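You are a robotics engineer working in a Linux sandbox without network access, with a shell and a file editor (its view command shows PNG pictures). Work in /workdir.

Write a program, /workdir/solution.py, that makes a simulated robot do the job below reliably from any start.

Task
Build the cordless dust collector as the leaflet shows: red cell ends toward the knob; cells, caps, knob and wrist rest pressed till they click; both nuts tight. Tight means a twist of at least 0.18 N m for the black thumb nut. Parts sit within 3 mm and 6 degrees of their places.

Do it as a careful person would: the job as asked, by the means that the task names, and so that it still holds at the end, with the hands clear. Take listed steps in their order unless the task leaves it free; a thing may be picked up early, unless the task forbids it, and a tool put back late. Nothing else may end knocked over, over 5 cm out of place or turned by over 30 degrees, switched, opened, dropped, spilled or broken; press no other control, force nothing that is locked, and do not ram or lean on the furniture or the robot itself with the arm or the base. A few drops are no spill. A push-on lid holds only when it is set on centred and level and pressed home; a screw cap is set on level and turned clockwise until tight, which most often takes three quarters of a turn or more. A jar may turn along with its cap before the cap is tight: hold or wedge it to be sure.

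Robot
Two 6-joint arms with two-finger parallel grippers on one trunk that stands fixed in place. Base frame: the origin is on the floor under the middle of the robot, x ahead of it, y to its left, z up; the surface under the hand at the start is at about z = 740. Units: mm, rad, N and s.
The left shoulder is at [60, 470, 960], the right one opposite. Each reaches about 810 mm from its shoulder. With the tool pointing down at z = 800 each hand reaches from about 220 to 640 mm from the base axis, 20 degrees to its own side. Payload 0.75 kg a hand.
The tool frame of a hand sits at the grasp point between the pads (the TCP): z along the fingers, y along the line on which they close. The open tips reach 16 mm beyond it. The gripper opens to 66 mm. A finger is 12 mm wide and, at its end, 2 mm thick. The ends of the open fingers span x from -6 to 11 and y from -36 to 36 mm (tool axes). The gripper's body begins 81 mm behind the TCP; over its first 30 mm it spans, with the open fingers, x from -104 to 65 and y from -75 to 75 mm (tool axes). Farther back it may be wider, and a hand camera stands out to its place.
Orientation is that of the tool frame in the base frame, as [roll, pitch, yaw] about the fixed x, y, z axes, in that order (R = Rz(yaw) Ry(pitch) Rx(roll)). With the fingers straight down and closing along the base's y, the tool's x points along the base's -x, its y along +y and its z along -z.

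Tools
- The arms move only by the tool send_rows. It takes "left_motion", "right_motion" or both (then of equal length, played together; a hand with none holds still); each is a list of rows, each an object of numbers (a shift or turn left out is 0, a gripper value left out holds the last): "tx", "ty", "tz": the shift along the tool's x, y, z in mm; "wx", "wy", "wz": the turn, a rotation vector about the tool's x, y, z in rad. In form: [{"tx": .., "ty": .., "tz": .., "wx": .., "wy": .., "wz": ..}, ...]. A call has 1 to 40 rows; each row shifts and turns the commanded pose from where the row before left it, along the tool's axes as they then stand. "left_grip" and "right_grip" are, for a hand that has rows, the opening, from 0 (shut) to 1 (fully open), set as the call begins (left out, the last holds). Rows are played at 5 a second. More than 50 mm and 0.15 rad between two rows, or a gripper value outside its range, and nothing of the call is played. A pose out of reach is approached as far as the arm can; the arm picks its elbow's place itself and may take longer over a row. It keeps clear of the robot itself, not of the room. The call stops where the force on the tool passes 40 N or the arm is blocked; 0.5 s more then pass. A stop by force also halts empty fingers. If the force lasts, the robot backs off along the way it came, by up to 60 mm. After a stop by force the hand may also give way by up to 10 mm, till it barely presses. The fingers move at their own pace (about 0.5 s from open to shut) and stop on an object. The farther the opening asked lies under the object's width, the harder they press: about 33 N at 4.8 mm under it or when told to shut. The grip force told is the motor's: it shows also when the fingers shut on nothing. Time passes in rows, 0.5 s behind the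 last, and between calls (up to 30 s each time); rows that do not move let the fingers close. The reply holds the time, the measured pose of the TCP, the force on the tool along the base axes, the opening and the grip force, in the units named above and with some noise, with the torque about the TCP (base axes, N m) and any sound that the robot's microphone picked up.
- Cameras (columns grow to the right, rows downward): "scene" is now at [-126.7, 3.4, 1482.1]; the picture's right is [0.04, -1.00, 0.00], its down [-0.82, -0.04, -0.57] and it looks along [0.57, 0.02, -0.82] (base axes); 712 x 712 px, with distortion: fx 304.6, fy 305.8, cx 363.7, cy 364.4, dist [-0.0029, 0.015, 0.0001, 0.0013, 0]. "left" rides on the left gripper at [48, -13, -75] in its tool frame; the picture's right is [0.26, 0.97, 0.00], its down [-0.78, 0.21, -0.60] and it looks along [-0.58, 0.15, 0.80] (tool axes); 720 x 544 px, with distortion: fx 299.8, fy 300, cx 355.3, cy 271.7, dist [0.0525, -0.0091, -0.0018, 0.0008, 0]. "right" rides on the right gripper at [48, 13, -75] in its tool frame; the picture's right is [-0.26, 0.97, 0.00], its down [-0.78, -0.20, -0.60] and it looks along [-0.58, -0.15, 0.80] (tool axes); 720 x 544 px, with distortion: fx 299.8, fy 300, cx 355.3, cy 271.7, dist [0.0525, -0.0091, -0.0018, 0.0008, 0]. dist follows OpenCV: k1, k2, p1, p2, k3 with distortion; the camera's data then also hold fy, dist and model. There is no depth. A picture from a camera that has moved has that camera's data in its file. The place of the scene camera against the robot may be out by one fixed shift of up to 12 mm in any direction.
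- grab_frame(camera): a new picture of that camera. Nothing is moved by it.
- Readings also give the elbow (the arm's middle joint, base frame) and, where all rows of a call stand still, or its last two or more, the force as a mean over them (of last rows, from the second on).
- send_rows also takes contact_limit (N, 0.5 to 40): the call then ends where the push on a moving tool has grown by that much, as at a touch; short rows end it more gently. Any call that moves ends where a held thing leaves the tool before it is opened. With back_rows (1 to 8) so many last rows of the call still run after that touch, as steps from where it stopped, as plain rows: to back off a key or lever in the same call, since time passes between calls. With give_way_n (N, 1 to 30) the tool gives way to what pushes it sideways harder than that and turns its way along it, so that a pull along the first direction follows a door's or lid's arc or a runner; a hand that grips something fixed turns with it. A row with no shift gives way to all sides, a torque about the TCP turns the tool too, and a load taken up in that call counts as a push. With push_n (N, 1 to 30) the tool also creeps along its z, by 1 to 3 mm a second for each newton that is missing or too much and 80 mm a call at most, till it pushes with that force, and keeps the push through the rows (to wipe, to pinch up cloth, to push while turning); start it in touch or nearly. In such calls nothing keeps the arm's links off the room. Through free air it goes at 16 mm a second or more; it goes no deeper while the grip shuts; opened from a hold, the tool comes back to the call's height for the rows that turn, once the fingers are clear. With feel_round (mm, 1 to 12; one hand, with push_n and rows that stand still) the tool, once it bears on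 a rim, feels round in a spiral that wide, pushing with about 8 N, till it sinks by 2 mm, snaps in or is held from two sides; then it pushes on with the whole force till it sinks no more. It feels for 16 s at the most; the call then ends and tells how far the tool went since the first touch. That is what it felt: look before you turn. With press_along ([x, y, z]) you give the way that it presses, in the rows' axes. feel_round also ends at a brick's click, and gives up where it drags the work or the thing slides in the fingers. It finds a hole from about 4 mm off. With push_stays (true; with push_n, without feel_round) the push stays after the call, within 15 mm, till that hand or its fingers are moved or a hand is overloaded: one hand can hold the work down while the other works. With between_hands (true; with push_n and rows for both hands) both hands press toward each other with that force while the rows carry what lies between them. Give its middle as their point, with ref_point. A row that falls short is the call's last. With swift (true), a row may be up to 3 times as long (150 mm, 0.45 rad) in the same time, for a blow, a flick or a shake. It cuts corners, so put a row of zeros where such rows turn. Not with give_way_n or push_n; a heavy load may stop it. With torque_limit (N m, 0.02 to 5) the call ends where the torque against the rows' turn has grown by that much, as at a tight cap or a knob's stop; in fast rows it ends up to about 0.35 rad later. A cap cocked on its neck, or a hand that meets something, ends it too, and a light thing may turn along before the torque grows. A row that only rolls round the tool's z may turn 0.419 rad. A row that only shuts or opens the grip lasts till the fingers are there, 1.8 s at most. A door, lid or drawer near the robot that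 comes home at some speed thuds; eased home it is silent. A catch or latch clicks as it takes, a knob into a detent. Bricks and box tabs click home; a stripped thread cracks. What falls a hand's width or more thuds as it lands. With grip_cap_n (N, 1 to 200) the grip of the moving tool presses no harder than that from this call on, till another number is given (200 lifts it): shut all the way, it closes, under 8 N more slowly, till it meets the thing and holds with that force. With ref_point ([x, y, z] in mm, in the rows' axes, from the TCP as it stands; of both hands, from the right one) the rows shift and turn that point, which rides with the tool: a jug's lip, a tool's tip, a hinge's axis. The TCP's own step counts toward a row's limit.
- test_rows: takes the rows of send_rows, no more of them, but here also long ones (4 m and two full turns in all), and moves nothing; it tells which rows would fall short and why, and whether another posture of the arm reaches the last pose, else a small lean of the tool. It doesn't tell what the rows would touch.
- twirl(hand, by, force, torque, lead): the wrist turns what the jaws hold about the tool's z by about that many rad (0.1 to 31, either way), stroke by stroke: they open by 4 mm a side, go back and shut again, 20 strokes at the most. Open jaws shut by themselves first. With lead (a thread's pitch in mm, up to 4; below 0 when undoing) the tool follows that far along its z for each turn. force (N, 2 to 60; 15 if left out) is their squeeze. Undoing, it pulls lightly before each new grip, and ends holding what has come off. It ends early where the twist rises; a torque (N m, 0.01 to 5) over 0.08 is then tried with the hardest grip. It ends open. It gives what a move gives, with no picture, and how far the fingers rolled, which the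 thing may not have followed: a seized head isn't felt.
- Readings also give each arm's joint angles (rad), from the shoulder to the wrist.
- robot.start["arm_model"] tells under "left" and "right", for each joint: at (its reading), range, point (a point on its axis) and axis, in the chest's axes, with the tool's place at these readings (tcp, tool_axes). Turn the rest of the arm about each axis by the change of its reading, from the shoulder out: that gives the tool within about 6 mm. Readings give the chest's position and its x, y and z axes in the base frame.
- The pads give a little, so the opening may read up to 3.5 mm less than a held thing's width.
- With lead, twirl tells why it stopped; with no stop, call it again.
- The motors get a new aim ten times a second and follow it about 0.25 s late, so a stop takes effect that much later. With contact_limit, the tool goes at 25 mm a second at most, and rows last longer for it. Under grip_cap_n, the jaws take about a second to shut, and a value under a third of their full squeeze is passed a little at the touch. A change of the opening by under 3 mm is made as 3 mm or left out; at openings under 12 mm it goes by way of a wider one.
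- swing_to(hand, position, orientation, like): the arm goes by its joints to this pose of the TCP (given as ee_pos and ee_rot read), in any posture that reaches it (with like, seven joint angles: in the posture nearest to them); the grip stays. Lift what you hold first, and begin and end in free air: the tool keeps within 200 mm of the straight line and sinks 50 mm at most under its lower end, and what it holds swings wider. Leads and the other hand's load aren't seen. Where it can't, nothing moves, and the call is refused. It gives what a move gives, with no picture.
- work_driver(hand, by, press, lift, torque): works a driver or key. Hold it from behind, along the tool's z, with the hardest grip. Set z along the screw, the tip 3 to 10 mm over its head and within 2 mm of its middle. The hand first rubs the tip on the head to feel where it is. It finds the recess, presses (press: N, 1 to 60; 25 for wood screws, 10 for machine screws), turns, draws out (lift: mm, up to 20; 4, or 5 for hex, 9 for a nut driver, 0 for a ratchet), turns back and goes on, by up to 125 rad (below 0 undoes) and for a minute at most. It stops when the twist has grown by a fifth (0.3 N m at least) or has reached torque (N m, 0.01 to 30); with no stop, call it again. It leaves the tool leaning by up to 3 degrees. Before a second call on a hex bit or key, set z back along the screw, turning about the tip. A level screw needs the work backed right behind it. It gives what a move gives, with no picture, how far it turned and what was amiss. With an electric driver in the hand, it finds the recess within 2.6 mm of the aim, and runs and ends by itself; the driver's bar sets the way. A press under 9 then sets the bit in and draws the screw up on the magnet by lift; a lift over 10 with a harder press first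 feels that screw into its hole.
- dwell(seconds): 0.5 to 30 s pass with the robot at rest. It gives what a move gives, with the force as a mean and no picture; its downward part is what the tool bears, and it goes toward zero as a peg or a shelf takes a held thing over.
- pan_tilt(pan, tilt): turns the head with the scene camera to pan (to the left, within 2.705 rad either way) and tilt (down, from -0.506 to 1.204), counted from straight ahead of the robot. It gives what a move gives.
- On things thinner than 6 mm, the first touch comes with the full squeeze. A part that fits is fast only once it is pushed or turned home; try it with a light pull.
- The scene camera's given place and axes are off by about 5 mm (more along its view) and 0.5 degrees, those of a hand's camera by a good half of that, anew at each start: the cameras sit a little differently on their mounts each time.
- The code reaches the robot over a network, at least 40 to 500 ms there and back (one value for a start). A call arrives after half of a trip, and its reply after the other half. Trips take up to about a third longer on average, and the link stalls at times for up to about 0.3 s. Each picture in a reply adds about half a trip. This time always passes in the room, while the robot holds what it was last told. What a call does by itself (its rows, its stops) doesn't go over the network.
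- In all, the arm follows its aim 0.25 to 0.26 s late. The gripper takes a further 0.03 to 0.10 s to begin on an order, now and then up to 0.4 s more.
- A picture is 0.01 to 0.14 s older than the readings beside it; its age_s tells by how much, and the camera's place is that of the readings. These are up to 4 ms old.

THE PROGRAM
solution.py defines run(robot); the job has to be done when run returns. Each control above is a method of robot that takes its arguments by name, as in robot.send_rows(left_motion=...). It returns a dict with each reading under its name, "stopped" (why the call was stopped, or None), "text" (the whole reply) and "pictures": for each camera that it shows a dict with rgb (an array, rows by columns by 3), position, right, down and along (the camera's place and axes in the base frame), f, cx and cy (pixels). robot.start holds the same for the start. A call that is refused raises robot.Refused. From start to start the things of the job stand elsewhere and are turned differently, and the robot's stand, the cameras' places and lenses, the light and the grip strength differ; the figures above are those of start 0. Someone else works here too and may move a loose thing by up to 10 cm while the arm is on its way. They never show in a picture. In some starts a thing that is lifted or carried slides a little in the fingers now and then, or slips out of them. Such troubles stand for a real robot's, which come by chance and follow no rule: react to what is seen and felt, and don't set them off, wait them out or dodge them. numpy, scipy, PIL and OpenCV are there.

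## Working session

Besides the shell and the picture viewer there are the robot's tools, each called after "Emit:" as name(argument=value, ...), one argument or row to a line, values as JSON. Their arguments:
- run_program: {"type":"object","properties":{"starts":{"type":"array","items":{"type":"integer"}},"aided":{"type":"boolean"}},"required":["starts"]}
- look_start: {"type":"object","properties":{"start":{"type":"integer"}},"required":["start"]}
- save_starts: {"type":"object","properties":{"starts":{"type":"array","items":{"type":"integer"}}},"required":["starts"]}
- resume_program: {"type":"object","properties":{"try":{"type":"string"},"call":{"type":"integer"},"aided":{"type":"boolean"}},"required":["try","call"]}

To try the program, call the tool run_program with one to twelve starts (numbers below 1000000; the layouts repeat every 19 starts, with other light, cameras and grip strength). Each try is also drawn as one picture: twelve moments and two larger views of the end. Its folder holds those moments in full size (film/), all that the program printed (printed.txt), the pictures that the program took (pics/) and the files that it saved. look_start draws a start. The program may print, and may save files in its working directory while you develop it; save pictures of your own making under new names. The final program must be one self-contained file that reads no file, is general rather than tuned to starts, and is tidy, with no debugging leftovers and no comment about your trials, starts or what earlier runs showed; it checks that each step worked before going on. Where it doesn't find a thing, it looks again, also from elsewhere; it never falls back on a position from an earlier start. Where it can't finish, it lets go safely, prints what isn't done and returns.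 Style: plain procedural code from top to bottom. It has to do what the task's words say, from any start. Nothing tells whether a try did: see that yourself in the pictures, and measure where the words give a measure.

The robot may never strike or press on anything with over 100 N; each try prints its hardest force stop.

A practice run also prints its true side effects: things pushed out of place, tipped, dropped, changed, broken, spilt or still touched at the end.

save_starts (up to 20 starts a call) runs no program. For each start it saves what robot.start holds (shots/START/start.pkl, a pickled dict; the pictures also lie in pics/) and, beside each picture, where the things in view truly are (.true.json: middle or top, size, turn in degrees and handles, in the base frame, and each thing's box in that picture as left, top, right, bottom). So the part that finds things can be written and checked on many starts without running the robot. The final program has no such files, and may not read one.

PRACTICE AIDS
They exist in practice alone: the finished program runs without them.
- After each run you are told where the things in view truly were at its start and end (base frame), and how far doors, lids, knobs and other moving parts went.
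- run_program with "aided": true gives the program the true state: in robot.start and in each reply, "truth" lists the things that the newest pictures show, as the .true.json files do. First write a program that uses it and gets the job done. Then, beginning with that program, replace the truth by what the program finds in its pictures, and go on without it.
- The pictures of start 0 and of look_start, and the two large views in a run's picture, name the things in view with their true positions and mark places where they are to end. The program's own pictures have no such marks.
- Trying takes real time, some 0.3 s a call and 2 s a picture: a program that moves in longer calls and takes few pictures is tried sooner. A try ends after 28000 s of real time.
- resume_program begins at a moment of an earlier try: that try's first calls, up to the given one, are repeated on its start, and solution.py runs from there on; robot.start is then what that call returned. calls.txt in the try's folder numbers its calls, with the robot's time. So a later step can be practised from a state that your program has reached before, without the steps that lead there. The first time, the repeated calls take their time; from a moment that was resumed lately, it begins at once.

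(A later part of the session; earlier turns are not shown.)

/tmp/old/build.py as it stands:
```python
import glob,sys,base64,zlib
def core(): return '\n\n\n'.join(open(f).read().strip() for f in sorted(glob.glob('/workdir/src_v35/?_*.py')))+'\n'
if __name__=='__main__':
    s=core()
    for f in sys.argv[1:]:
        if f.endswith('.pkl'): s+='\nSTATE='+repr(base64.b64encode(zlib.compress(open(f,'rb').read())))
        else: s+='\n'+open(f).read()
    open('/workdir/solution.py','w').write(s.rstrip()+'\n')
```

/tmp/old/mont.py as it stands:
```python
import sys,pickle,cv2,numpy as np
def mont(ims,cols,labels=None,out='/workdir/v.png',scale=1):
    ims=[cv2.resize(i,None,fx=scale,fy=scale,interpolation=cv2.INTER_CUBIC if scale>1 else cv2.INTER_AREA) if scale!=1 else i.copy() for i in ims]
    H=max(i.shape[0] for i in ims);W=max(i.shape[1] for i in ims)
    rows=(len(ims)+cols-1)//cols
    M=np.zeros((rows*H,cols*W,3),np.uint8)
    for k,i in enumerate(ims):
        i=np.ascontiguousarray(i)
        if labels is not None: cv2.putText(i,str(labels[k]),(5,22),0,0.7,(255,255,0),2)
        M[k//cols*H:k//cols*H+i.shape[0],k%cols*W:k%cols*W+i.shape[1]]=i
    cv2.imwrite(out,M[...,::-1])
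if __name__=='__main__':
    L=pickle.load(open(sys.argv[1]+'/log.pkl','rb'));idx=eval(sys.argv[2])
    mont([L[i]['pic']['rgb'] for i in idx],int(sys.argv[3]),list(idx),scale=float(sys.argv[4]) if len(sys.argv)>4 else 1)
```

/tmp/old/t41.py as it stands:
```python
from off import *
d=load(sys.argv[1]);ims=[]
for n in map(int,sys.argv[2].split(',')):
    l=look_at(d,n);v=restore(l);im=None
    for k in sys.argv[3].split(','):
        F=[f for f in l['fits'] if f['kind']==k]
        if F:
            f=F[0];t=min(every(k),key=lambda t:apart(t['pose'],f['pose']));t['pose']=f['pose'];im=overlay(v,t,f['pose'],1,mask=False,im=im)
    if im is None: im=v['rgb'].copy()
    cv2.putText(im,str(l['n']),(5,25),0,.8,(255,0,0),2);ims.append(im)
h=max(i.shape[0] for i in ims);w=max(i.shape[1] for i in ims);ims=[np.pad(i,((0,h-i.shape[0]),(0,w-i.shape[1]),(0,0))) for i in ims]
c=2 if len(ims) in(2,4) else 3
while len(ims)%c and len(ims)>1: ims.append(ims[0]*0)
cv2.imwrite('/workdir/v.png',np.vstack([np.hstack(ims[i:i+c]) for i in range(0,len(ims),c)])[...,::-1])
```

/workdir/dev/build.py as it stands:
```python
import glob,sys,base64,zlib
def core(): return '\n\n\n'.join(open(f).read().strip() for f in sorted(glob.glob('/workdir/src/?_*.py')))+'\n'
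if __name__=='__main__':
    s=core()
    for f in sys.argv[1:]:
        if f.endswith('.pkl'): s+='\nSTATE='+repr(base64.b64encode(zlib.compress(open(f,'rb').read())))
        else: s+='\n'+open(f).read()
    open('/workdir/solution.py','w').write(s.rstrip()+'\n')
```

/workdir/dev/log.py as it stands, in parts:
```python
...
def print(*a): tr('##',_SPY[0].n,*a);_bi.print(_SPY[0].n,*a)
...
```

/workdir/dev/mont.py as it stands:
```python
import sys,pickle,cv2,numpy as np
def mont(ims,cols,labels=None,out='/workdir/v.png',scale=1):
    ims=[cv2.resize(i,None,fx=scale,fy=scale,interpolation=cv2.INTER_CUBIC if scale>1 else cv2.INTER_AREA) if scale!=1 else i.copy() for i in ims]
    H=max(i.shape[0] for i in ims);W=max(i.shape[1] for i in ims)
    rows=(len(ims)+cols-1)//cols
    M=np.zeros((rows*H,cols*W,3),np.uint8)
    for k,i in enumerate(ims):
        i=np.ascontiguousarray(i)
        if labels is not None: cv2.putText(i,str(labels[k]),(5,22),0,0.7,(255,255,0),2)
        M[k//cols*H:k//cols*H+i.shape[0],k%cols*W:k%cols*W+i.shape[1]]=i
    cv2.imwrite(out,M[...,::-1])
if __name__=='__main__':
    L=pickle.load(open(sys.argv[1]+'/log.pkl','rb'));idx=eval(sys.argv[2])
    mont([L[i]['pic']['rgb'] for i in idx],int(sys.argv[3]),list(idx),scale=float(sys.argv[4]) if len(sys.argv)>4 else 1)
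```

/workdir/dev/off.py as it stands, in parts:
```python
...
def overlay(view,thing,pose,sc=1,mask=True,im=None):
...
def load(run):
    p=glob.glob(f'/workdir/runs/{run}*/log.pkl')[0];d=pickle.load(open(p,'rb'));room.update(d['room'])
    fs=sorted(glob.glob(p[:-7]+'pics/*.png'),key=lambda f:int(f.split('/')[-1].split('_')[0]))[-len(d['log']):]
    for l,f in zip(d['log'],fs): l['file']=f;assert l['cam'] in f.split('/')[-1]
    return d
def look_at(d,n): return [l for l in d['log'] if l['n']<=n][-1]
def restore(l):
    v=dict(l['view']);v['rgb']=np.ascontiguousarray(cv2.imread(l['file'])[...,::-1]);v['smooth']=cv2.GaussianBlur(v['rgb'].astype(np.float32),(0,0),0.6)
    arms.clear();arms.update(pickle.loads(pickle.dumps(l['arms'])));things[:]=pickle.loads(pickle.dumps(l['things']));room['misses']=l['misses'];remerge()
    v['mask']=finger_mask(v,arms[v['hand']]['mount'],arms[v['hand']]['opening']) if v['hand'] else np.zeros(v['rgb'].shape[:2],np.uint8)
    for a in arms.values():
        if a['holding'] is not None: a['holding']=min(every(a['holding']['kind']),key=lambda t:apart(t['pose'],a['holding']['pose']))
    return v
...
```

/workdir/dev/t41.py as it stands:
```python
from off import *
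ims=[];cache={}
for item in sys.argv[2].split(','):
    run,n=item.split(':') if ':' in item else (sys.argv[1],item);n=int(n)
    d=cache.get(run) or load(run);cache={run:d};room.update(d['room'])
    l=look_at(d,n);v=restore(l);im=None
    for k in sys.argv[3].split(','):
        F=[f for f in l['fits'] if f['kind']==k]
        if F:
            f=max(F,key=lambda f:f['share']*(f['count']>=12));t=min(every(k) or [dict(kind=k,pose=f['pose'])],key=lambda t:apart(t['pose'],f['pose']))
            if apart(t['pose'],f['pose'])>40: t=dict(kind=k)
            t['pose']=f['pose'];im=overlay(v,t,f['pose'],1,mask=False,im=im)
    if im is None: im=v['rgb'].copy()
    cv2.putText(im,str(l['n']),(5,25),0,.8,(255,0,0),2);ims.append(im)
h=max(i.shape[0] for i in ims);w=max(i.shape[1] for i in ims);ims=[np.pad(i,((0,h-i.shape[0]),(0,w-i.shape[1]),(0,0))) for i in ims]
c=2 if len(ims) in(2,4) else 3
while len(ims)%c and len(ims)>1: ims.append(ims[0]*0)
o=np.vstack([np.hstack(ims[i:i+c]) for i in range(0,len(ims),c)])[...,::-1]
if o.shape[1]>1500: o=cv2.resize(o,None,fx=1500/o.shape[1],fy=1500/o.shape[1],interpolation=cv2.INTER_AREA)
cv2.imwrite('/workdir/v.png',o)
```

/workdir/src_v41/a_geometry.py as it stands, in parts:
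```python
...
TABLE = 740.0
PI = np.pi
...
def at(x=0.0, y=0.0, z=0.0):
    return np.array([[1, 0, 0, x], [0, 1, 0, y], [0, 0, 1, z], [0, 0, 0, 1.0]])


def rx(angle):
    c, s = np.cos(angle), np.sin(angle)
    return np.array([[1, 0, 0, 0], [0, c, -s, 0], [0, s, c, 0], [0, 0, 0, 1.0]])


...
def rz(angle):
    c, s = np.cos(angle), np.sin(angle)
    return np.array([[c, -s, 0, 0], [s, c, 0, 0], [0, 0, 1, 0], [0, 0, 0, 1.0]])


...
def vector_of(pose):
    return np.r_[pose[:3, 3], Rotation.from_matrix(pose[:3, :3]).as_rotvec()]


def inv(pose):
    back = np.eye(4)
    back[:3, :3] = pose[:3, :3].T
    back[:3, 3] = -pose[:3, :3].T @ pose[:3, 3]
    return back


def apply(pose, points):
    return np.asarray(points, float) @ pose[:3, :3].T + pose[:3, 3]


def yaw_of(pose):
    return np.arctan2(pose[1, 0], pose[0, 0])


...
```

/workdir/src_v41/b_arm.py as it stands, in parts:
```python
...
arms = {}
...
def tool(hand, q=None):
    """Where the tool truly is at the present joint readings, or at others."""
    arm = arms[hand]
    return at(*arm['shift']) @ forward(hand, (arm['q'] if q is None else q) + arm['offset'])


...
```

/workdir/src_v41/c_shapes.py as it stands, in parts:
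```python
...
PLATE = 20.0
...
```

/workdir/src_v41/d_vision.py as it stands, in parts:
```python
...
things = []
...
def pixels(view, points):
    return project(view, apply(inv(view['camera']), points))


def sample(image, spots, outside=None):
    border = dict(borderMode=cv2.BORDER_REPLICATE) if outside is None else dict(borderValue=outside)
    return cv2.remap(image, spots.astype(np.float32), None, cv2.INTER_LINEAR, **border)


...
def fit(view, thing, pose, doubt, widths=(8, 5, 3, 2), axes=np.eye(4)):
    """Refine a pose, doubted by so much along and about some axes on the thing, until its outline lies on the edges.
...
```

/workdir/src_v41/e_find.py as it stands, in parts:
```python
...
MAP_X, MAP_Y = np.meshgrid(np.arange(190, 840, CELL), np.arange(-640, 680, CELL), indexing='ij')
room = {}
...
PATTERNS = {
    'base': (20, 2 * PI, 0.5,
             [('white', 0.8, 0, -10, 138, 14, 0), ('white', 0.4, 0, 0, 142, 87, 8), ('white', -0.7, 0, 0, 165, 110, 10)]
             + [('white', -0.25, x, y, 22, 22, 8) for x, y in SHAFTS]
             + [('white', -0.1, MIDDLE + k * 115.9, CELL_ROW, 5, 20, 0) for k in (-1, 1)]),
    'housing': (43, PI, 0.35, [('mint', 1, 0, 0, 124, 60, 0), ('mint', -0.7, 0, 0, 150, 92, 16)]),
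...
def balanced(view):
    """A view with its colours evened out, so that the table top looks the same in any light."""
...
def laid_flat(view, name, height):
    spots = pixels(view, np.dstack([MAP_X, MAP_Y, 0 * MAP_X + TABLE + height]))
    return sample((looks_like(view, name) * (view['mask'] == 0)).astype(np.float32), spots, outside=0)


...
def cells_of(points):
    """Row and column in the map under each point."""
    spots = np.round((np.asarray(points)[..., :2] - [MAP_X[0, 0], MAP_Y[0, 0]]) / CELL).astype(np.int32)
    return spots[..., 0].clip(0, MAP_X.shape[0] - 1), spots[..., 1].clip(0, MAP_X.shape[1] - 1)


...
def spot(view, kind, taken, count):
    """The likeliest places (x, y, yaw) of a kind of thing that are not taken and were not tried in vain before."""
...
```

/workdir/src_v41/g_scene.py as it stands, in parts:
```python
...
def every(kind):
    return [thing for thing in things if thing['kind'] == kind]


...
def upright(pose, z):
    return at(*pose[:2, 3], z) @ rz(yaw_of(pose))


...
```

View /workdir/v.png

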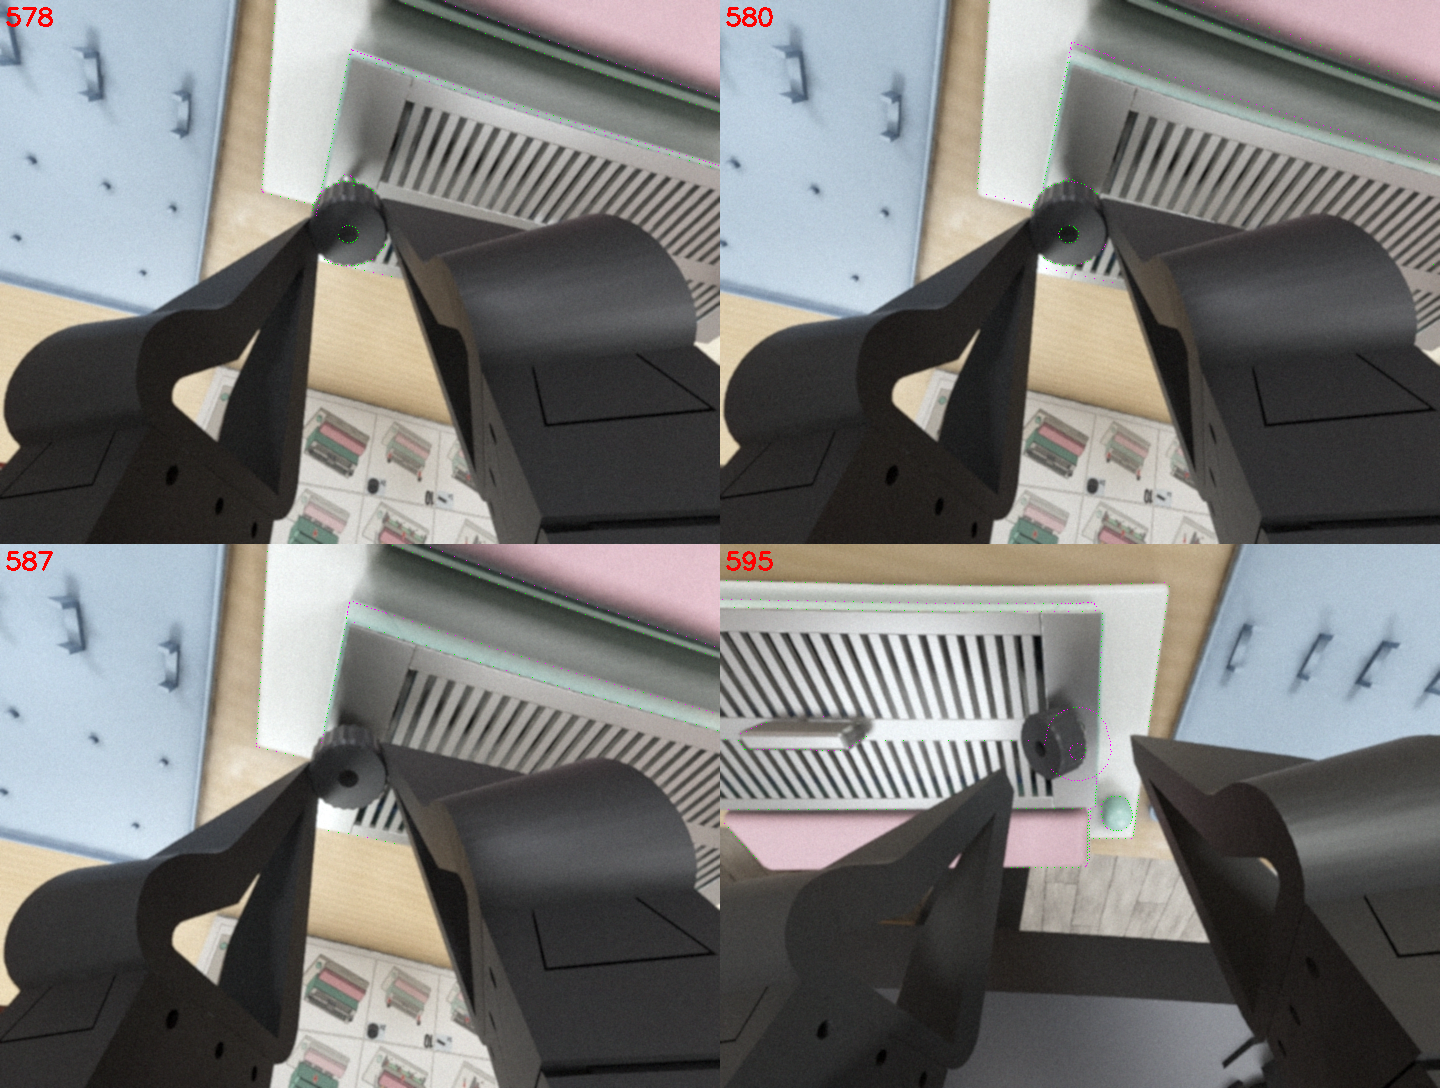

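```bash
cd /workdir; sed -n '/PLAN grille/,$p' runs/041_start65/trace.txt | cut -c1-240 | head -90; echo; head -30 runs/041_start68/trace.txt | cut -c1-200
```

```text
PLAN grille cost 0.2 left lean 0 along 0 [320.0 448.0] ->  [-18.0 40.0] call 461 t 702.1
 grasp 469 [0.8 1.2 0.2 0.2 -0.1 0.4] 7.2
  held 0.65/177 [-0.2 -0.1 -0.1 0.1 -0.0 0.3]
  push 5 481 [-0.8 0.2 15.1] -> [-0.5 0.7 6.9] F [-6.6 8.4 -0.1]
  push 4 484 [0.4 -0.6 1.0] -> [0.4 -0.5 0.7] F [-5.1 6.3 5.3]
  off_seat 488 grille 2.8 0.93/285 [-1.2 -0.0 1.2 1.2 0.3 -0.2] 
  off_seat 490 grille 2.7 0.91/336 [0.0 0.8 1.9 0.7 0.2 -0.1] 
  base 0.00/0 [0.0 0.0 0.6 -0.1 0.0 -0.0]
  off_seat 492 grille 1.9 0.90/406 [0.2 0.5 1.3 0.3 0.2 0.1] 
CP 492 install grille
PLAN nut cost 3.4 right lean 8 along 0 [468.0 -227.9] -> stop [-130.5 40.0] call 492 t 740.8
 grasp 499 [0.0 -0.5 1.1 0.0 0.1 -0.0] 24.3
PLAN nut cost 0.6 left lean 15 along 0 [355.1 51.3] ->  [-130.5 40.0] call 511 t 773.2
 grasp 520 [0.0 0.3 -1.4 0.2 0.1 0.3] 24.9
  base 0.71/56 [0.5 2.8 -0.3 0.1 0.1 0.5]
  push 5 531 [-1.1 -1.8 13.7] -> [-1.3 -1.3 13.7] F [8.9 -7.9 10.6]
  TEXT 532 the left : [-1.2, 2.2, -6.4] | row 3 (left hand): sank
  push 4 535 [-1.9 0.1 6.3] -> [-1.8 -0.1 6.2] F [-9.6 7.9 16.0]
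STROKE left 15 2.1700000000000004
 grasp 549 [0.4 0.0 -0.4 -0.1 -0.3 -0.2] 24.9
  stroke 550 h 5.7 0.83/45 turned 2.10 False tq 0.19 moved [-2.5 -3.1 -1.4] base [389.6 96.1 -171.5]
## 558 Trying again: the fingers did not get down beside the nut.
STROKE left 15 2.1700000000000004
 grasp 570 [-2.3 0.2 -1.9 0.1 0.5 -0.1] 24.7
  stroke 571 h 5.2 0.88/44 turned 2.10 False tq 0.14 moved [0.6 0.3 -0.8] base [390.0 95.3 -171.4]
 grasp 584 [0.0 0.8 -1.5 0.2 -0.1 0.4] 24.5
  stroke 585 h 5.6 0.90/47 turned 2.12 False tq 0.13 moved [-2.8 -4.3 -1.2] base [390.7 95.3 -171.4]
 grasp 596 [-1.9 1.3 -7.6 0.1 0.4 -0.1] 24.1
  stroke 597 h 4.9 0.88/46 turned 2.11 False tq 0.16 moved [0.0 -0.6 -0.8] base [390.8 95.4 -171.5]
 grasp 608 [-0.4 -0.1 -0.4 -0.0 0.0 -0.2] 24.1
  stroke 609 h 4.7 0.94/44 turned 2.11 False tq 0.14 moved [-1.2 -2.3 -1.2] base [390.1 97.3 -171.4]
 grasp 620 [-2.0 -0.4 1.5 0.2 0.1 -0.2] 24.1
  stroke 621 h 4.1 0.85/45 turned 2.11 False tq 0.11 moved [0.5 0.4 -1.6] base [390.5 96.1 -171.3]
 grasp 631 [-0.2 0.3 0.0 -0.1 0.0 0.0] 24.3
  stroke 632 h 3.6 0.92/45 turned 2.12 False tq 0.11 moved [-2.2 -2.6 -1.1] base [390.8 95.5 -171.3]
  base 0.69/69 [21.4 -0.3 -0.1 -0.1 0.1 -0.3]
## 637 Trying again: the nut does not show on its stud.
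  base 0.59/182 [2.0 -2.1 0.5 -0.2 -0.1 -0.4]
STROKE left 8 2.31
## 643 Trying again: the nut does not show on its stud.
  base 0.70/228 [-20.6 -1.7 0.6 -0.3 -0.0 -0.2]
PLAN nut cost 0.6 left lean 15 along 0 [523.1 76.3] ->  [-130.5 40.0] call 647 t 984.4
 grasp 654 [-0.6 0.6 -2.0 -0.1 0.1 0.2] 24.3
## 659 Trying again: the base is not where it was.
  base 0.61/194 [-1.3 -0.3 0.2 0.1 -0.1 1.5]
PLAN nut cost 0.6 left lean 15 along 0 [531.3 84.8] ->  [-130.5 40.0] call 673 t 1018.7
 grasp 679 [0.9 -0.9 -0.4 -0.3 -0.2 0.2] 24.3
  base 0.02/1 [0.5 0.0 -1.1 0.1 0.1 -0.0]
  base 0.05/3 [0.1 -0.1 0.0 0.0 0.0 0.0]
  TEXT 687 row 1 (left hand): the force on the tool passed its limit at 40 N (the readings are from after the stop)
## 692 Trying again: the base is not where it was.
  base 0.71/217 [-3.7 1.2 0.7 -0.1 -0.1 -0.1]
PLAN nut cost 0.7 left lean 15 along 0 [531.7 77.7] ->  [-130.5 40.0] call 706 t 1056.6
 grasp 714 [-1.0 0.6 0.3 0.2 -0.2 0.2] 24.1
## 719 Trying again: the base is not where it was.
  base 0.72/229 [-5.7 1.1 0.7 -0.2 -0.1 1.0]
PLAN nut cost 0.7 left lean 16 along 0 [537.6 82.7] ->  [-130.5 40.0] call 732 t 1089.1
 grasp 742 [-1.9 0.6 -3.1 0.4 0.5 0.0] 24.3
## 747 Trying again: the base is not where it was.
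  base 0.55/167 [1.2 -0.4 0.1 0.2 0.0 1.7]
PLAN nut cost 0.6 left lean 17 along 0 [539.5 90.1] ->  [-130.5 40.0] call 760 t 1124.2
 grasp 768 [-0.3 0.1 -0.2 0.0 0.1 -0.1] 24.9
  held 0.54/25 [0.8 0.1 0.1 -0.5 -0.9 0.0]
  TEXT 772 row 4 (left hand): the force on the tool passed its limit at 40 N (the readings are from after the stop)
## 772 Trying again: the left arm was stopped: stopped in row 4 (left hand): the force on the tool passed its limit at 40 N (the readings are from after the stop); the commanded pose is now the measured one.
  base 0.60/170 [-1.3 1.6 0.3 -0.0 0.0 -0.3]
PLAN nut cost 0.7 left lean 18 along 0 [545.2 82.3] ->  [-130.5 40.0] call 787 t 1158.5
 grasp 793 [0.1 -0.4 -0.1 0.1 0.1 0.1] 24.3
## 798 Trying again: the base is not where it was.
  base 0.58/177 [-2.3 0.2 0.1 -0.1 -0.0 0.1]
PLAN nut cost 0.7 left lean 18 along 0 [547.9 85.4] ->  [-130.5 40.0] call 811 t 1190.0
 grasp 819 [1.3 -0.3 -0.3 -0.3 -0.5 -0.0] 24.9
  held 0.49/23 [0.3 0.1 -0.2 -0.5 -0.7 -0.0]
## 824 Trying again: the base is not where it was.
  base 0.70/220 [-15.2 0.2 -0.4 0.1 0.0 1.2]
PLAN nut cost 1.0 left lean 19 along 0 [552.5 89.1] ->  [-130.5 40.0] call 837 t 1223.1
 grasp 845 [0.8 -0.7 1.3 0.2 0.1 -0.0] 24.3
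## 850 Trying again: the base is not where it was.
  TEXT 852 row 3 (left hand): the force on the tool passed its limit at 40 N (the readings are from after the stop)
## 852 Trying again: the left arm was stopped: stopped in row 3 (left hand): the force on the tool passed its limit at 40 N (the readings are from after the stop); the commanded pose is now the measured one.
## 852 Gave up: the left arm was stopped: stopped in row 3 (left hand): the force on the tool passed its limit at 40 N (the readings are from after the stop); the commanded pose is now the measured one. Not fitted: nut.
CP 865 free_hands
cpu 31.081870569

FOUND right base[494.0 -312.0 760.0]
## 24 Trying again: the left camera could not make out the base.
FOUND right base[494.0 -312.0 760.0]
## 50 Trying again: the left camera could not make out the base.
FOUND right base[492.0 -308.0 760.0]
## 76 Trying again: the left camera could not make out the base.
FOUND right base[518.0 -258.0 760.0]
## 104 Trying again: the left camera could not make out the base.
FOUND right base[518.0 -258.0 760.0]
## 132 Trying again: the left camera could not make out the base.
FOUND right base[494.0 -312.0 760.0]
## 158 Trying again: the left camera could not make out the base.
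FOUND right base[598.0 -270.0 760.0]
## 186 Trying again: the left camera could not make out the base.
FOUND right base[518.0 -264.0 760.0]
## 214 Trying again: the left camera could not make out the base.
FOUND right base[494.0 -312.0 760.0]
## 240 Trying again: the left camera could not make out the base.
FOUND right base[494.0 -312.0 760.0]
## 266 Trying again: the left camera could not make out the base.
FOUND right base[494.0 -312.0 760.0]
## 292 Trying again: the left camera could not make out the base.
FOUND right base[518.0 -258.0 760.0]
## 320 Trying again: the left camera could not make out the base.
## 320 Gave up: the left camera could not make out the base. Not fitted: rotor, cap, cell, knob, rest, housing, filter, grille, nut.
CP 322 free_hands
cpu 52.912448909
```

View /workdir/runs/041_start68/film.png

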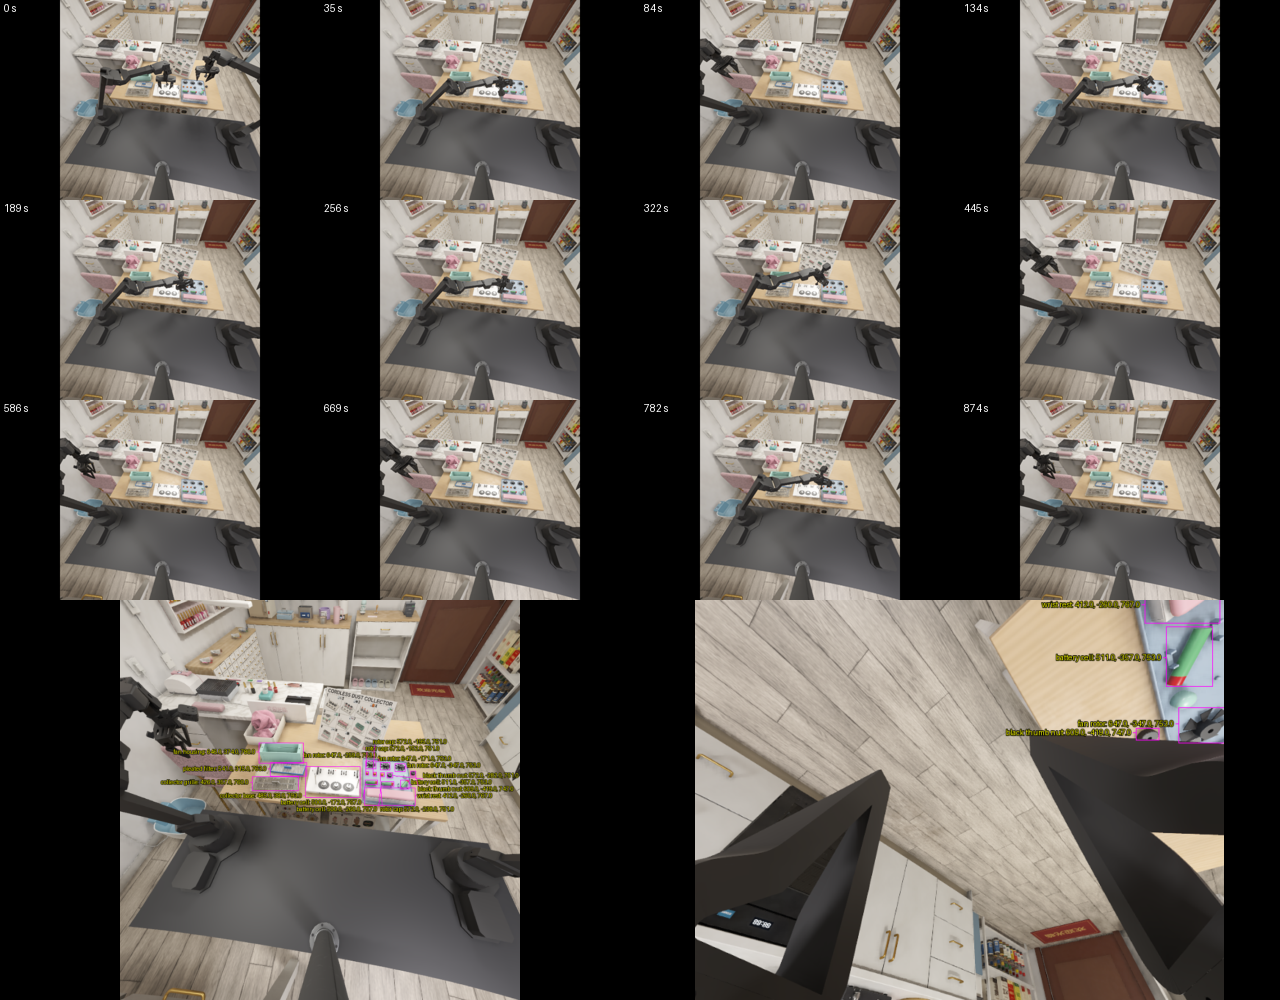

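```bash
cd /workdir/dev; cat > t50.py <<'EOF'
from off import *
d=load(sys.argv[1]);print([(l['n'],l['cam']) for l in d['log'][:8]])
l=[l for l in d['log'] if l['cam']=='scene'][0]
v=restore(l);things.clear()
room.update(shift=np.eye(4), bare=MAP_X > 0, strange=MAP_X < 0, edge=MAP_X[0, 0], misses=[])
vb=balanced(v)
print('gain',(vb['smooth'].mean((0,1))/v['smooth'].mean((0,1))))
w=laid_flat(vb,'white',20)
spots=pixels(vb,np.dstack([MAP_X,MAP_Y,0*MAP_X+TABLE+20]))
flat=sample(vb['smooth'],spots);raw=sample(v['smooth'],spots)
PATTERNS['base']=(20,2*PI,0.1,PATTERNS['base'][3])
print(spot(vb,'base',MAP_X<0,3))
i=cells_of(np.array([495,38]));print(flat[i],raw[i])
im=np.vstack([raw[::-1,::-1],flat[::-1,::-1],np.dstack([w[::-1,::-1]*255]*3)]).clip(0,255).astype(np.uint8)
cv2.imwrite('/workdir/v.png',cv2.resize(im[...,::-1],None,fx=1.3,fy=1.3))
EOF
python3 t50.py 041_start68
```

```text
[(5, 'scene'), (7, 'right'), (10, 'left'), (12, 'left'), (14, 'left'), (16, 'left'), (18, 'left'), (20, 'left')]
gain [1.22 0.9  0.73]
[(np.float64(764.0), np.float64(-34.0), np.float64(1.2566370614359172)), (np.float64(570.0), np.float64(-296.0), np.float64(0.0)), (np.float64(786.0), np.float64(558.0), np.float64(4.6774823953448035))]
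[248.98 229.39 186.72] [203.49 254.91 254.65]
```

View /workdir/v.png

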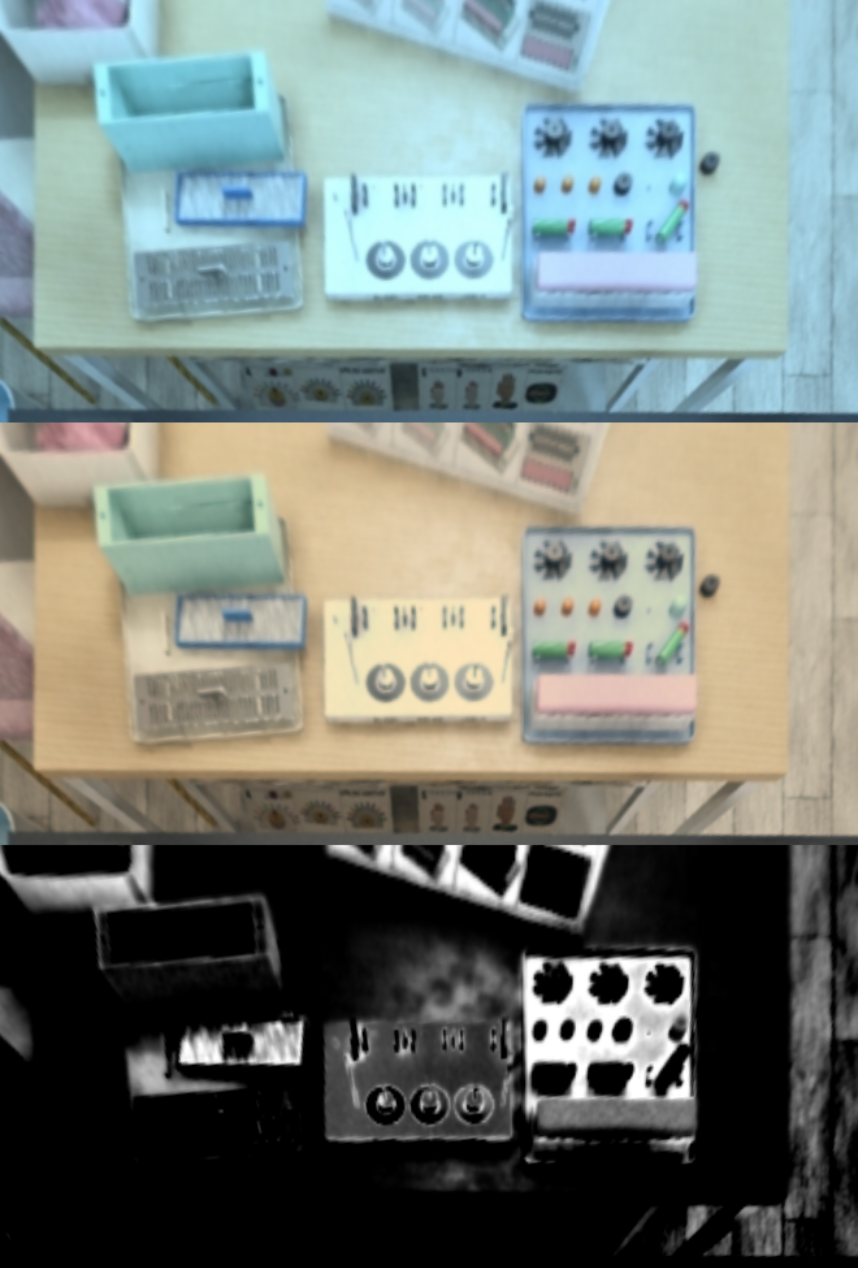

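```bash
cd /workdir/dev; python3 t41.py 041_start65 626,637,641,643,647,659 nut,base
```

```text
(no output)
```

View /workdir/v.png

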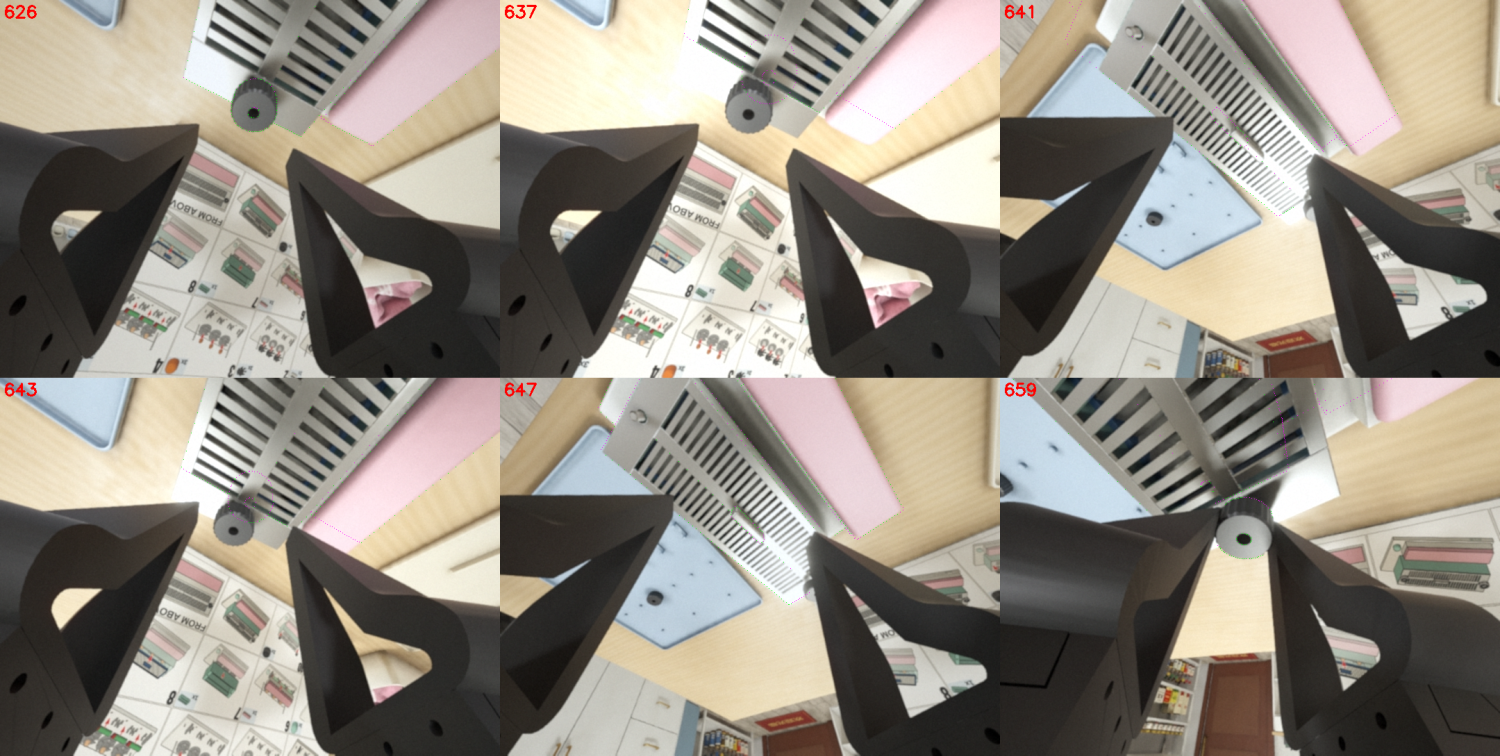

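```bash
cd /workdir/dev; nproc; cat > t51.py <<'EOF'
from off import *
run=sys.argv[1];d=load(run)
for n in map(int,sys.argv[2].split(',')):
    l=look_at(d,n);v=restore(l);base=every('base')[0];prior=upright(base['pose'],TABLE+PLATE)
    print(n,[(round(f['share'],2),f['count'],vector_of(inv(prior)@f['pose'])[:3].round(1).tolist()) for f in l['fits'] if f['kind']=='base'])
    for doubt in ([3,3,1,.003,.003,.02],[3,3,2,.008,.008,.02]):
        R=[];t0=time.time()
        for x in (-6,-3,0,3,6):
            for y in (-6,-3,0,3,6):
                f=fit(v,base,prior@at(x,y),doubt,(8,5,3,2));R.append((f['share'],f['count'],x,y,vector_of(inv(prior)@f['pose'])*[1,1,1,57,57,57]))
        print(' doubt',doubt,(time.time()-t0)/25)
        for r in sorted(R,key=lambda r:-r[0])[:4]: print('   ',round(r[0],2),*r[1:])
EOF
python3 t51.py 041_start64 578,580,587; python3 t51.py 041_start65 626,637,643,659
```

```text
2
578 [(np.float64(0.56), np.int64(126), [1.0, 0.2, -0.4]), (np.float64(0.23), np.int64(54), [-5.3, -1.9, 2.5])]
 doubt [3, 3, 1, 0.003, 0.003, 0.02] 0.07857796669006348
    0.62 110 -3 0 [ 0.76 -0.27  0.18  0.65  0.13 -0.4 ]
    0.59 139 -3 3 [ 0.86  0.33  0.22 -0.19  0.12 -0.09]
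    0.59 140 6 3 [ 0.89  0.3  -0.02 -0.2   0.11 -0.1 ]
    0.59 137 3 3 [ 0.91  0.29 -0.08 -0.25  0.08 -0.08]
 doubt [3, 3, 2, 0.008, 0.008, 0.02] 0.07878989219665528
    0.82 145 -3 0 [ 0.56  0.31  1.24  1.51  0.29 -0.08]
    0.8 141 0 0 [ 0.91  0.08 -1.06  1.31  0.05 -0.06]
    0.79 138 3 0 [ 0.82  0.16 -0.17  1.38  0.21 -0.08]
    0.62 147 0 3 [ 0.87  0.29  0.16 -0.27  0.1  -0.1 ]
580 [(np.float64(0.58), np.int64(125), [-0.2, -0.0, 0.0]), (np.float64(0.6), np.int64(137), [-0.2, -3.0, -0.7])]
 doubt [3, 3, 1, 0.003, 0.003, 0.02] 0.07858723640441895
    0.62 140 -3 -3 [-0.22 -2.99 -0.51  0.15  0.01 -0.09]
    0.61 137 0 -3 [-0.22 -3.01 -0.52  0.14  0.02 -0.09]
    0.59 131 3 3 [-0.28  0.04  0.41 -0.24  0.1  -0.07]
    0.57 127 0 0 [-0.19 -0.03 -0.23  0.05  0.03 -0.02]
 doubt [3, 3, 2, 0.008, 0.008, 0.02] 0.07719345092773437
    0.62 133 -3 -3 [-0.21 -2.97 -0.35  0.19  0.03 -0.06]
    0.58 125 0 -3 [-0.09 -3.08 -1.31  0.07 -0.08 -0.07]
    0.58 128 0 0 [-0.24 -0.    0.07  0.09  0.06 -0.02]
    0.57 126 3 0 [-0.21 -0.03 -0.2   0.08  0.04 -0.03]
587 [(np.float64(0.51), np.int64(105), [-0.5, 1.0, 2.1]), (np.float64(0.59), np.int64(128), [-0.2, 2.9, -0.2])]
 doubt [3, 3, 1, 0.003, 0.003, 0.02] 0.0760448169708252
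    0.6 131 3 3 [-0.17  2.91 -0.34  0.05  0.04  0.16]
    0.6 130 -3 3 [-0.17  2.91 -0.27  0.06  0.05  0.16]
    0.59 130 0 6 [-0.18  2.92 -0.21  0.03  0.05  0.15]
    0.59 125 0 3 [-0.19  2.91 -0.2   0.09  0.05  0.15]
 doubt [3, 3, 2, 0.008, 0.008, 0.02] 0.07641400337219238
    0.63 136 0 3 [-0.22  2.92 -0.16  0.11  0.06  0.14]
    0.61 129 -3 3 [-0.18  2.91 -0.28  0.07  0.04  0.15]
    0.59 125 3 3 [-0.2   2.92 -0.17  0.11  0.06  0.15]
    0.56 120 -3 0 [ 0.18  0.47 -3.69  1.25 -0.27  0.11]
626 [(np.float64(0.85), np.int64(85), [-0.2, 0.7, 0.8])]
 doubt [3, 3, 1, 0.003, 0.003, 0.02] 0.06025202751159668
    0.89 86 3 3 [-0.31  0.64  0.75  0.09 -0.03  0.06]
    0.87 87 3 -3 [-0.32  0.59  0.72  0.07 -0.04  0.04]
    0.86 85 -3 3 [-0.27  0.68  0.8   0.1  -0.05  0.08]
    0.86 85 3 0 [-0.33  0.63  0.71  0.08 -0.03  0.07]
 doubt [3, 3, 2, 0.008, 0.008, 0.02] 0.06332839012145997
    0.89 88 3 3 [-0.07  0.68  1.23  0.22 -0.22  0.02]
    0.89 86 -3 3 [-0.18  0.58  1.08  0.19 -0.16 -0.02]
    0.88 88 -3 0 [-0.21  0.55  1.    0.1  -0.18  0.  ]
    0.88 86 3 0 [-0.09  0.65  1.2   0.18 -0.23  0.02]
637 [(np.float64(0.56), np.int64(55), [-0.8, -0.1, 0.8]), (np.float64(0.69), np.int64(69), [21.4, -0.3, 0.8])]
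 doubt [3, 3, 1, 0.003, 0.003, 0.02] 0.0681124210357666
    0.59 58 -3 3 [-0.89 -0.14  0.6   0.01  0.03 -0.17]
    0.56 55 0 0 [-0.79 -0.12  0.83  0.    0.04 -0.2 ]
    0.56 56 0 -3 [-0.84 -0.44  0.71  0.07  0.06 -0.39]
    0.56 56 0 3 [-0.72 -0.    0.86 -0.    0.04 -0.15]
 doubt [3, 3, 2, 0.008, 0.008, 0.02] 0.0664119815826416
    0.59 60 0 3 [-0.68 -0.11  0.97  0.11  0.03 -0.26]
    0.57 58 -3 3 [-0.89 -0.27  0.61 -0.07  0.11 -0.23]
    0.57 59 -3 0 [-0.91 -0.45  0.59  0.05  0.21 -0.4 ]
    0.57 59 0 0 [-0.73 -0.19  0.85  0.08  0.1  -0.29]
643 [(np.float64(0.76), np.int64(81), [-1.0, 1.8, 0.3])]
 doubt [3, 3, 1, 0.003, 0.003, 0.02] 0.07056596755981445
    0.76 81 0 0 [-1.    1.79  0.32  0.11  0.03  0.43]
    0.75 80 -3 3 [-1.01  1.77  0.31  0.11  0.05  0.42]
    0.73 80 -3 0 [-1.19  1.67  0.14  0.07  0.05  0.38]
    0.73 80 0 3 [-1.12  1.77  0.22  0.09  0.03  0.41]
 doubt [3, 3, 2, 0.008, 0.008, 0.02] 0.07069232940673828
    0.75 80 0 3 [-0.94  1.85  0.41  0.15  0.02  0.42]
    0.74 78 3 0 [ 2.23  1.62 -0.03  0.1   0.15  0.33]
    0.73 80 -3 3 [-1.15  1.73  0.22  0.14  0.08  0.37]
    0.72 78 -3 0 [-1.19  1.7   0.09  0.13  0.15  0.37]
659 [(np.float64(0.14), np.int64(11), [1.9, -0.7, -0.2]), (np.float64(0.28), np.int64(30), [15.8, 13.3, -0.9])]
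 doubt [3, 3, 1, 0.003, 0.003, 0.02] 0.0616583251953125
    0.42 37 -6 6 [-6.64  4.23  0.81  0.06  0.03 -0.04]
    0.37 32 -6 3 [-7.5   3.89 -0.78 -0.05 -0.03 -0.06]
    0.34 27 -6 -6 [-7.04 -5.97  0.4  -0.05  0.02  0.19]
    0.31 25 -6 -3 [-6.97 -2.83  0.22 -0.02  0.01 -0.01]
 doubt [3, 3, 2, 0.008, 0.008, 0.02] 0.058643007278442384
    0.35 31 -6 3 [-7.51  4.03 -0.57 -0.09 -0.1   0.02]
    0.33 22 6 3 [ 6.52  4.05 -0.96 -0.24  0.    0.14]
    0.33 28 -3 6 [-5.08  4.23  3.11 -0.16  0.18 -0.31]
    0.31 20 3 0 [ 5.27 -0.05 -1.65  0.11 -0.05 -0.78]
```

```bash
cd /workdir/dev; grep CALIB ../runs/041_*/trace.txt; cat > t52.py <<'EOF'
from off import *
run=sys.argv[1];d=load(run)
for n in map(int,sys.argv[2].split(',')):
    l=look_at(d,n);v=restore(l);base=every('base')[0];prior=upright(base['pose'],TABLE+PLATE)
    h=v['hand'];print(n,h,arms[h]['q'],'holding' if arms[h]['holding'] else '',[(round(float(f['share']),2),int(f['count'])) for f in l['fits'] if f['kind']=='base'])
    piv=at(*tool(h)[:3,3])@rz(yaw_of(prior))
    R=[]
    for a in (-.05,-.025,0,.025,.05):
        for y in (-3,0,3):
            f=fit(v,base,piv@rx(a)@at(y=y)@inv(piv)@prior,[3,3,3,.02,.02,.02],(8,5,3,2));R.append((f['share'],f['count'],a,y,vector_of(inv(piv)@f['pose']@inv(prior)@piv)*[1,1,1,57,57,57]))
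    for r in sorted(R,key=lambda r:-r[0])[:int(sys.argv[3])]: print('   ',round(r[0],2),*r[1:])
print({h:(a['offset'],a['shift']) for h,a in arms.items()})
EOF
python3 t52.py 041_start64 578,580,587,595,442,444,451,599,601 2
```

```text
../runs/041_start60/trace.txt:CALIB 10 0.66
../runs/041_start62/trace.txt:CALIB 10 0.38
../runs/041_start64/trace.txt:CALIB 10 0.67
../runs/041_start65/trace.txt:CALIB 10 0.67
../runs/041_start67/trace.txt:CALIB 10 0.47
../runs/041_start69/trace.txt:CALIB 10 0.63
../runs/041_start70/trace.txt:CALIB 10 0.59
../runs/041_start74/trace.txt:CALIB 10 0.54
../runs/041_start76/trace.txt:CALIB 10 0.57
../runs/041_start80/trace.txt:CALIB 10 0.61
../runs/041_start82/trace.txt:CALIB 10 0.47
578 right [0.72 0.59 1.3  0.02 1.22 0.05] holding [(0.56, 126), (0.23, 54)]
    0.8 139 0 0 [ 1.44 -3.08  1.83  1.52  0.36 -0.09]
    0.8 137 0.05 -3 [ 1.41 -3.07  1.94  1.53  0.36 -0.08]
580 right [0.72 0.57 1.36 0.02 1.16 0.05] holding [(0.58, 125), (0.6, 137)]
    0.88 164 0.025 -3 [-0.15 -4.98 -0.32  2.32 -0.01 -0.05]
    0.6 127 0 -3 [-0.03 -3.57  0.72  0.33  0.15 -0.04]
587 right [0.73 0.56 1.39 0.01 1.12 0.06] holding [(0.51, 105), (0.59, 128)]
    0.82 156 0.05 -3 [-0.47 -3.94 -3.65  3.45 -0.33  0.14]
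    0.63 131 -0.025 3 [-0.04  3.48  1.04 -1.2   0.28  0.15]
595 right [ 0.73  0.56  1.33  0.02  1.23 -2.81]  [(0.72, 218)]
    0.78 231 -0.025 3 [-0.58  1.45  0.6  -0.08 -0.06 -0.03]
    0.76 227 -0.05 3 [-0.56  1.49  0.58 -0.1  -0.06 -0.01]
442 right [ 1.03  0.95  0.67 -0.03  1.14  0.08] holding [(0.33, 27), (0.82, 69)]
    0.85 84 0 3 [-0.3   2.99  0.7   0.1  -0.44 -0.62]
    0.82 79 0.025 0 [-0.24  2.92  0.79  0.11 -0.37 -0.54]
444 right [ 1.02  0.92  0.74 -0.03  1.05  0.07] holding [(0.95, 69)]
    0.99 68 0.025 0 [-0.22 -0.71  1.11  0.07  0.17  0.24]
    0.97 66 0.025 -3 [-0.26 -0.67  1.14 -0.01  0.01  0.09]
451 right [ 1.02  0.92  0.8  -0.01  1.    0.06] holding [(0.88, 78)]
    0.84 75 0.025 -3 [ 0.5  -0.66  0.99  0.1  -0.11 -0.07]
    0.83 71 0 -3 [ 0.53 -0.54  1.   -0.05 -0.21 -0.17]
599 right [ 0.92  0.71  0.84  0.02  1.57 -0.04]  [(0.71, 206)]
    0.74 217 0.025 0 [-1.83  1.04  0.3  -0.02 -0.44  0.  ]
    0.73 215 0 3 [-1.81  1.09  0.34 -0.04 -0.43 -0.  ]
601 right [0.73 0.57 1.23 0.01 1.3  0.07]  []
    0.78 158 0 3 [ 0.82 -3.12  1.95  1.12 -0.02 -0.02]
    0.78 157 -0.025 3 [ 0.35 -3.08  2.04  1.1  -0.17 -0.02]
{'left': (array([ 0.02,  0.  ,  0.01, -0.09,  0.01,  0.01]), array([ 0.03, -4.19,  0.52])), 'right': (array([-0.  ,  0.  , -0.  , -0.02,  0.02,  0.04]), array([ 0.59,  3.09, -0.83]))}
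```

```bash
cd /workdir/dev; cat > t53.py <<'EOF'
from off import *
d=load('041_start64');l=look_at(d,587);v=restore(l);base=every('base')[0];prior=upright(base['pose'],TABLE+PLATE);h='right'
piv=at(*tool(h)[:3,3])@rz(yaw_of(prior))
f=fit(v,base,piv@rx(.05)@at(y=-3)@inv(piv)@prior,[3,3,3,.02,.02,.02],(8,5,3,2))
g=l['fits'][-1]
ims=[overlay(v,base,p,2,mask=False)[:620,400:1440] for p in (f['pose'],g['pose'])]
print(apply(inv(prior),v['camera'][:3,3]),apply(inv(f['pose']),v['camera'][:3,3]))
cv2.imwrite('/workdir/v.png',np.vstack(ims)[...,::-1])
EOF
python3 t53.py
```

```text
[105.63 -12.08 184.08] [106.44  -3.26 190.48]
```

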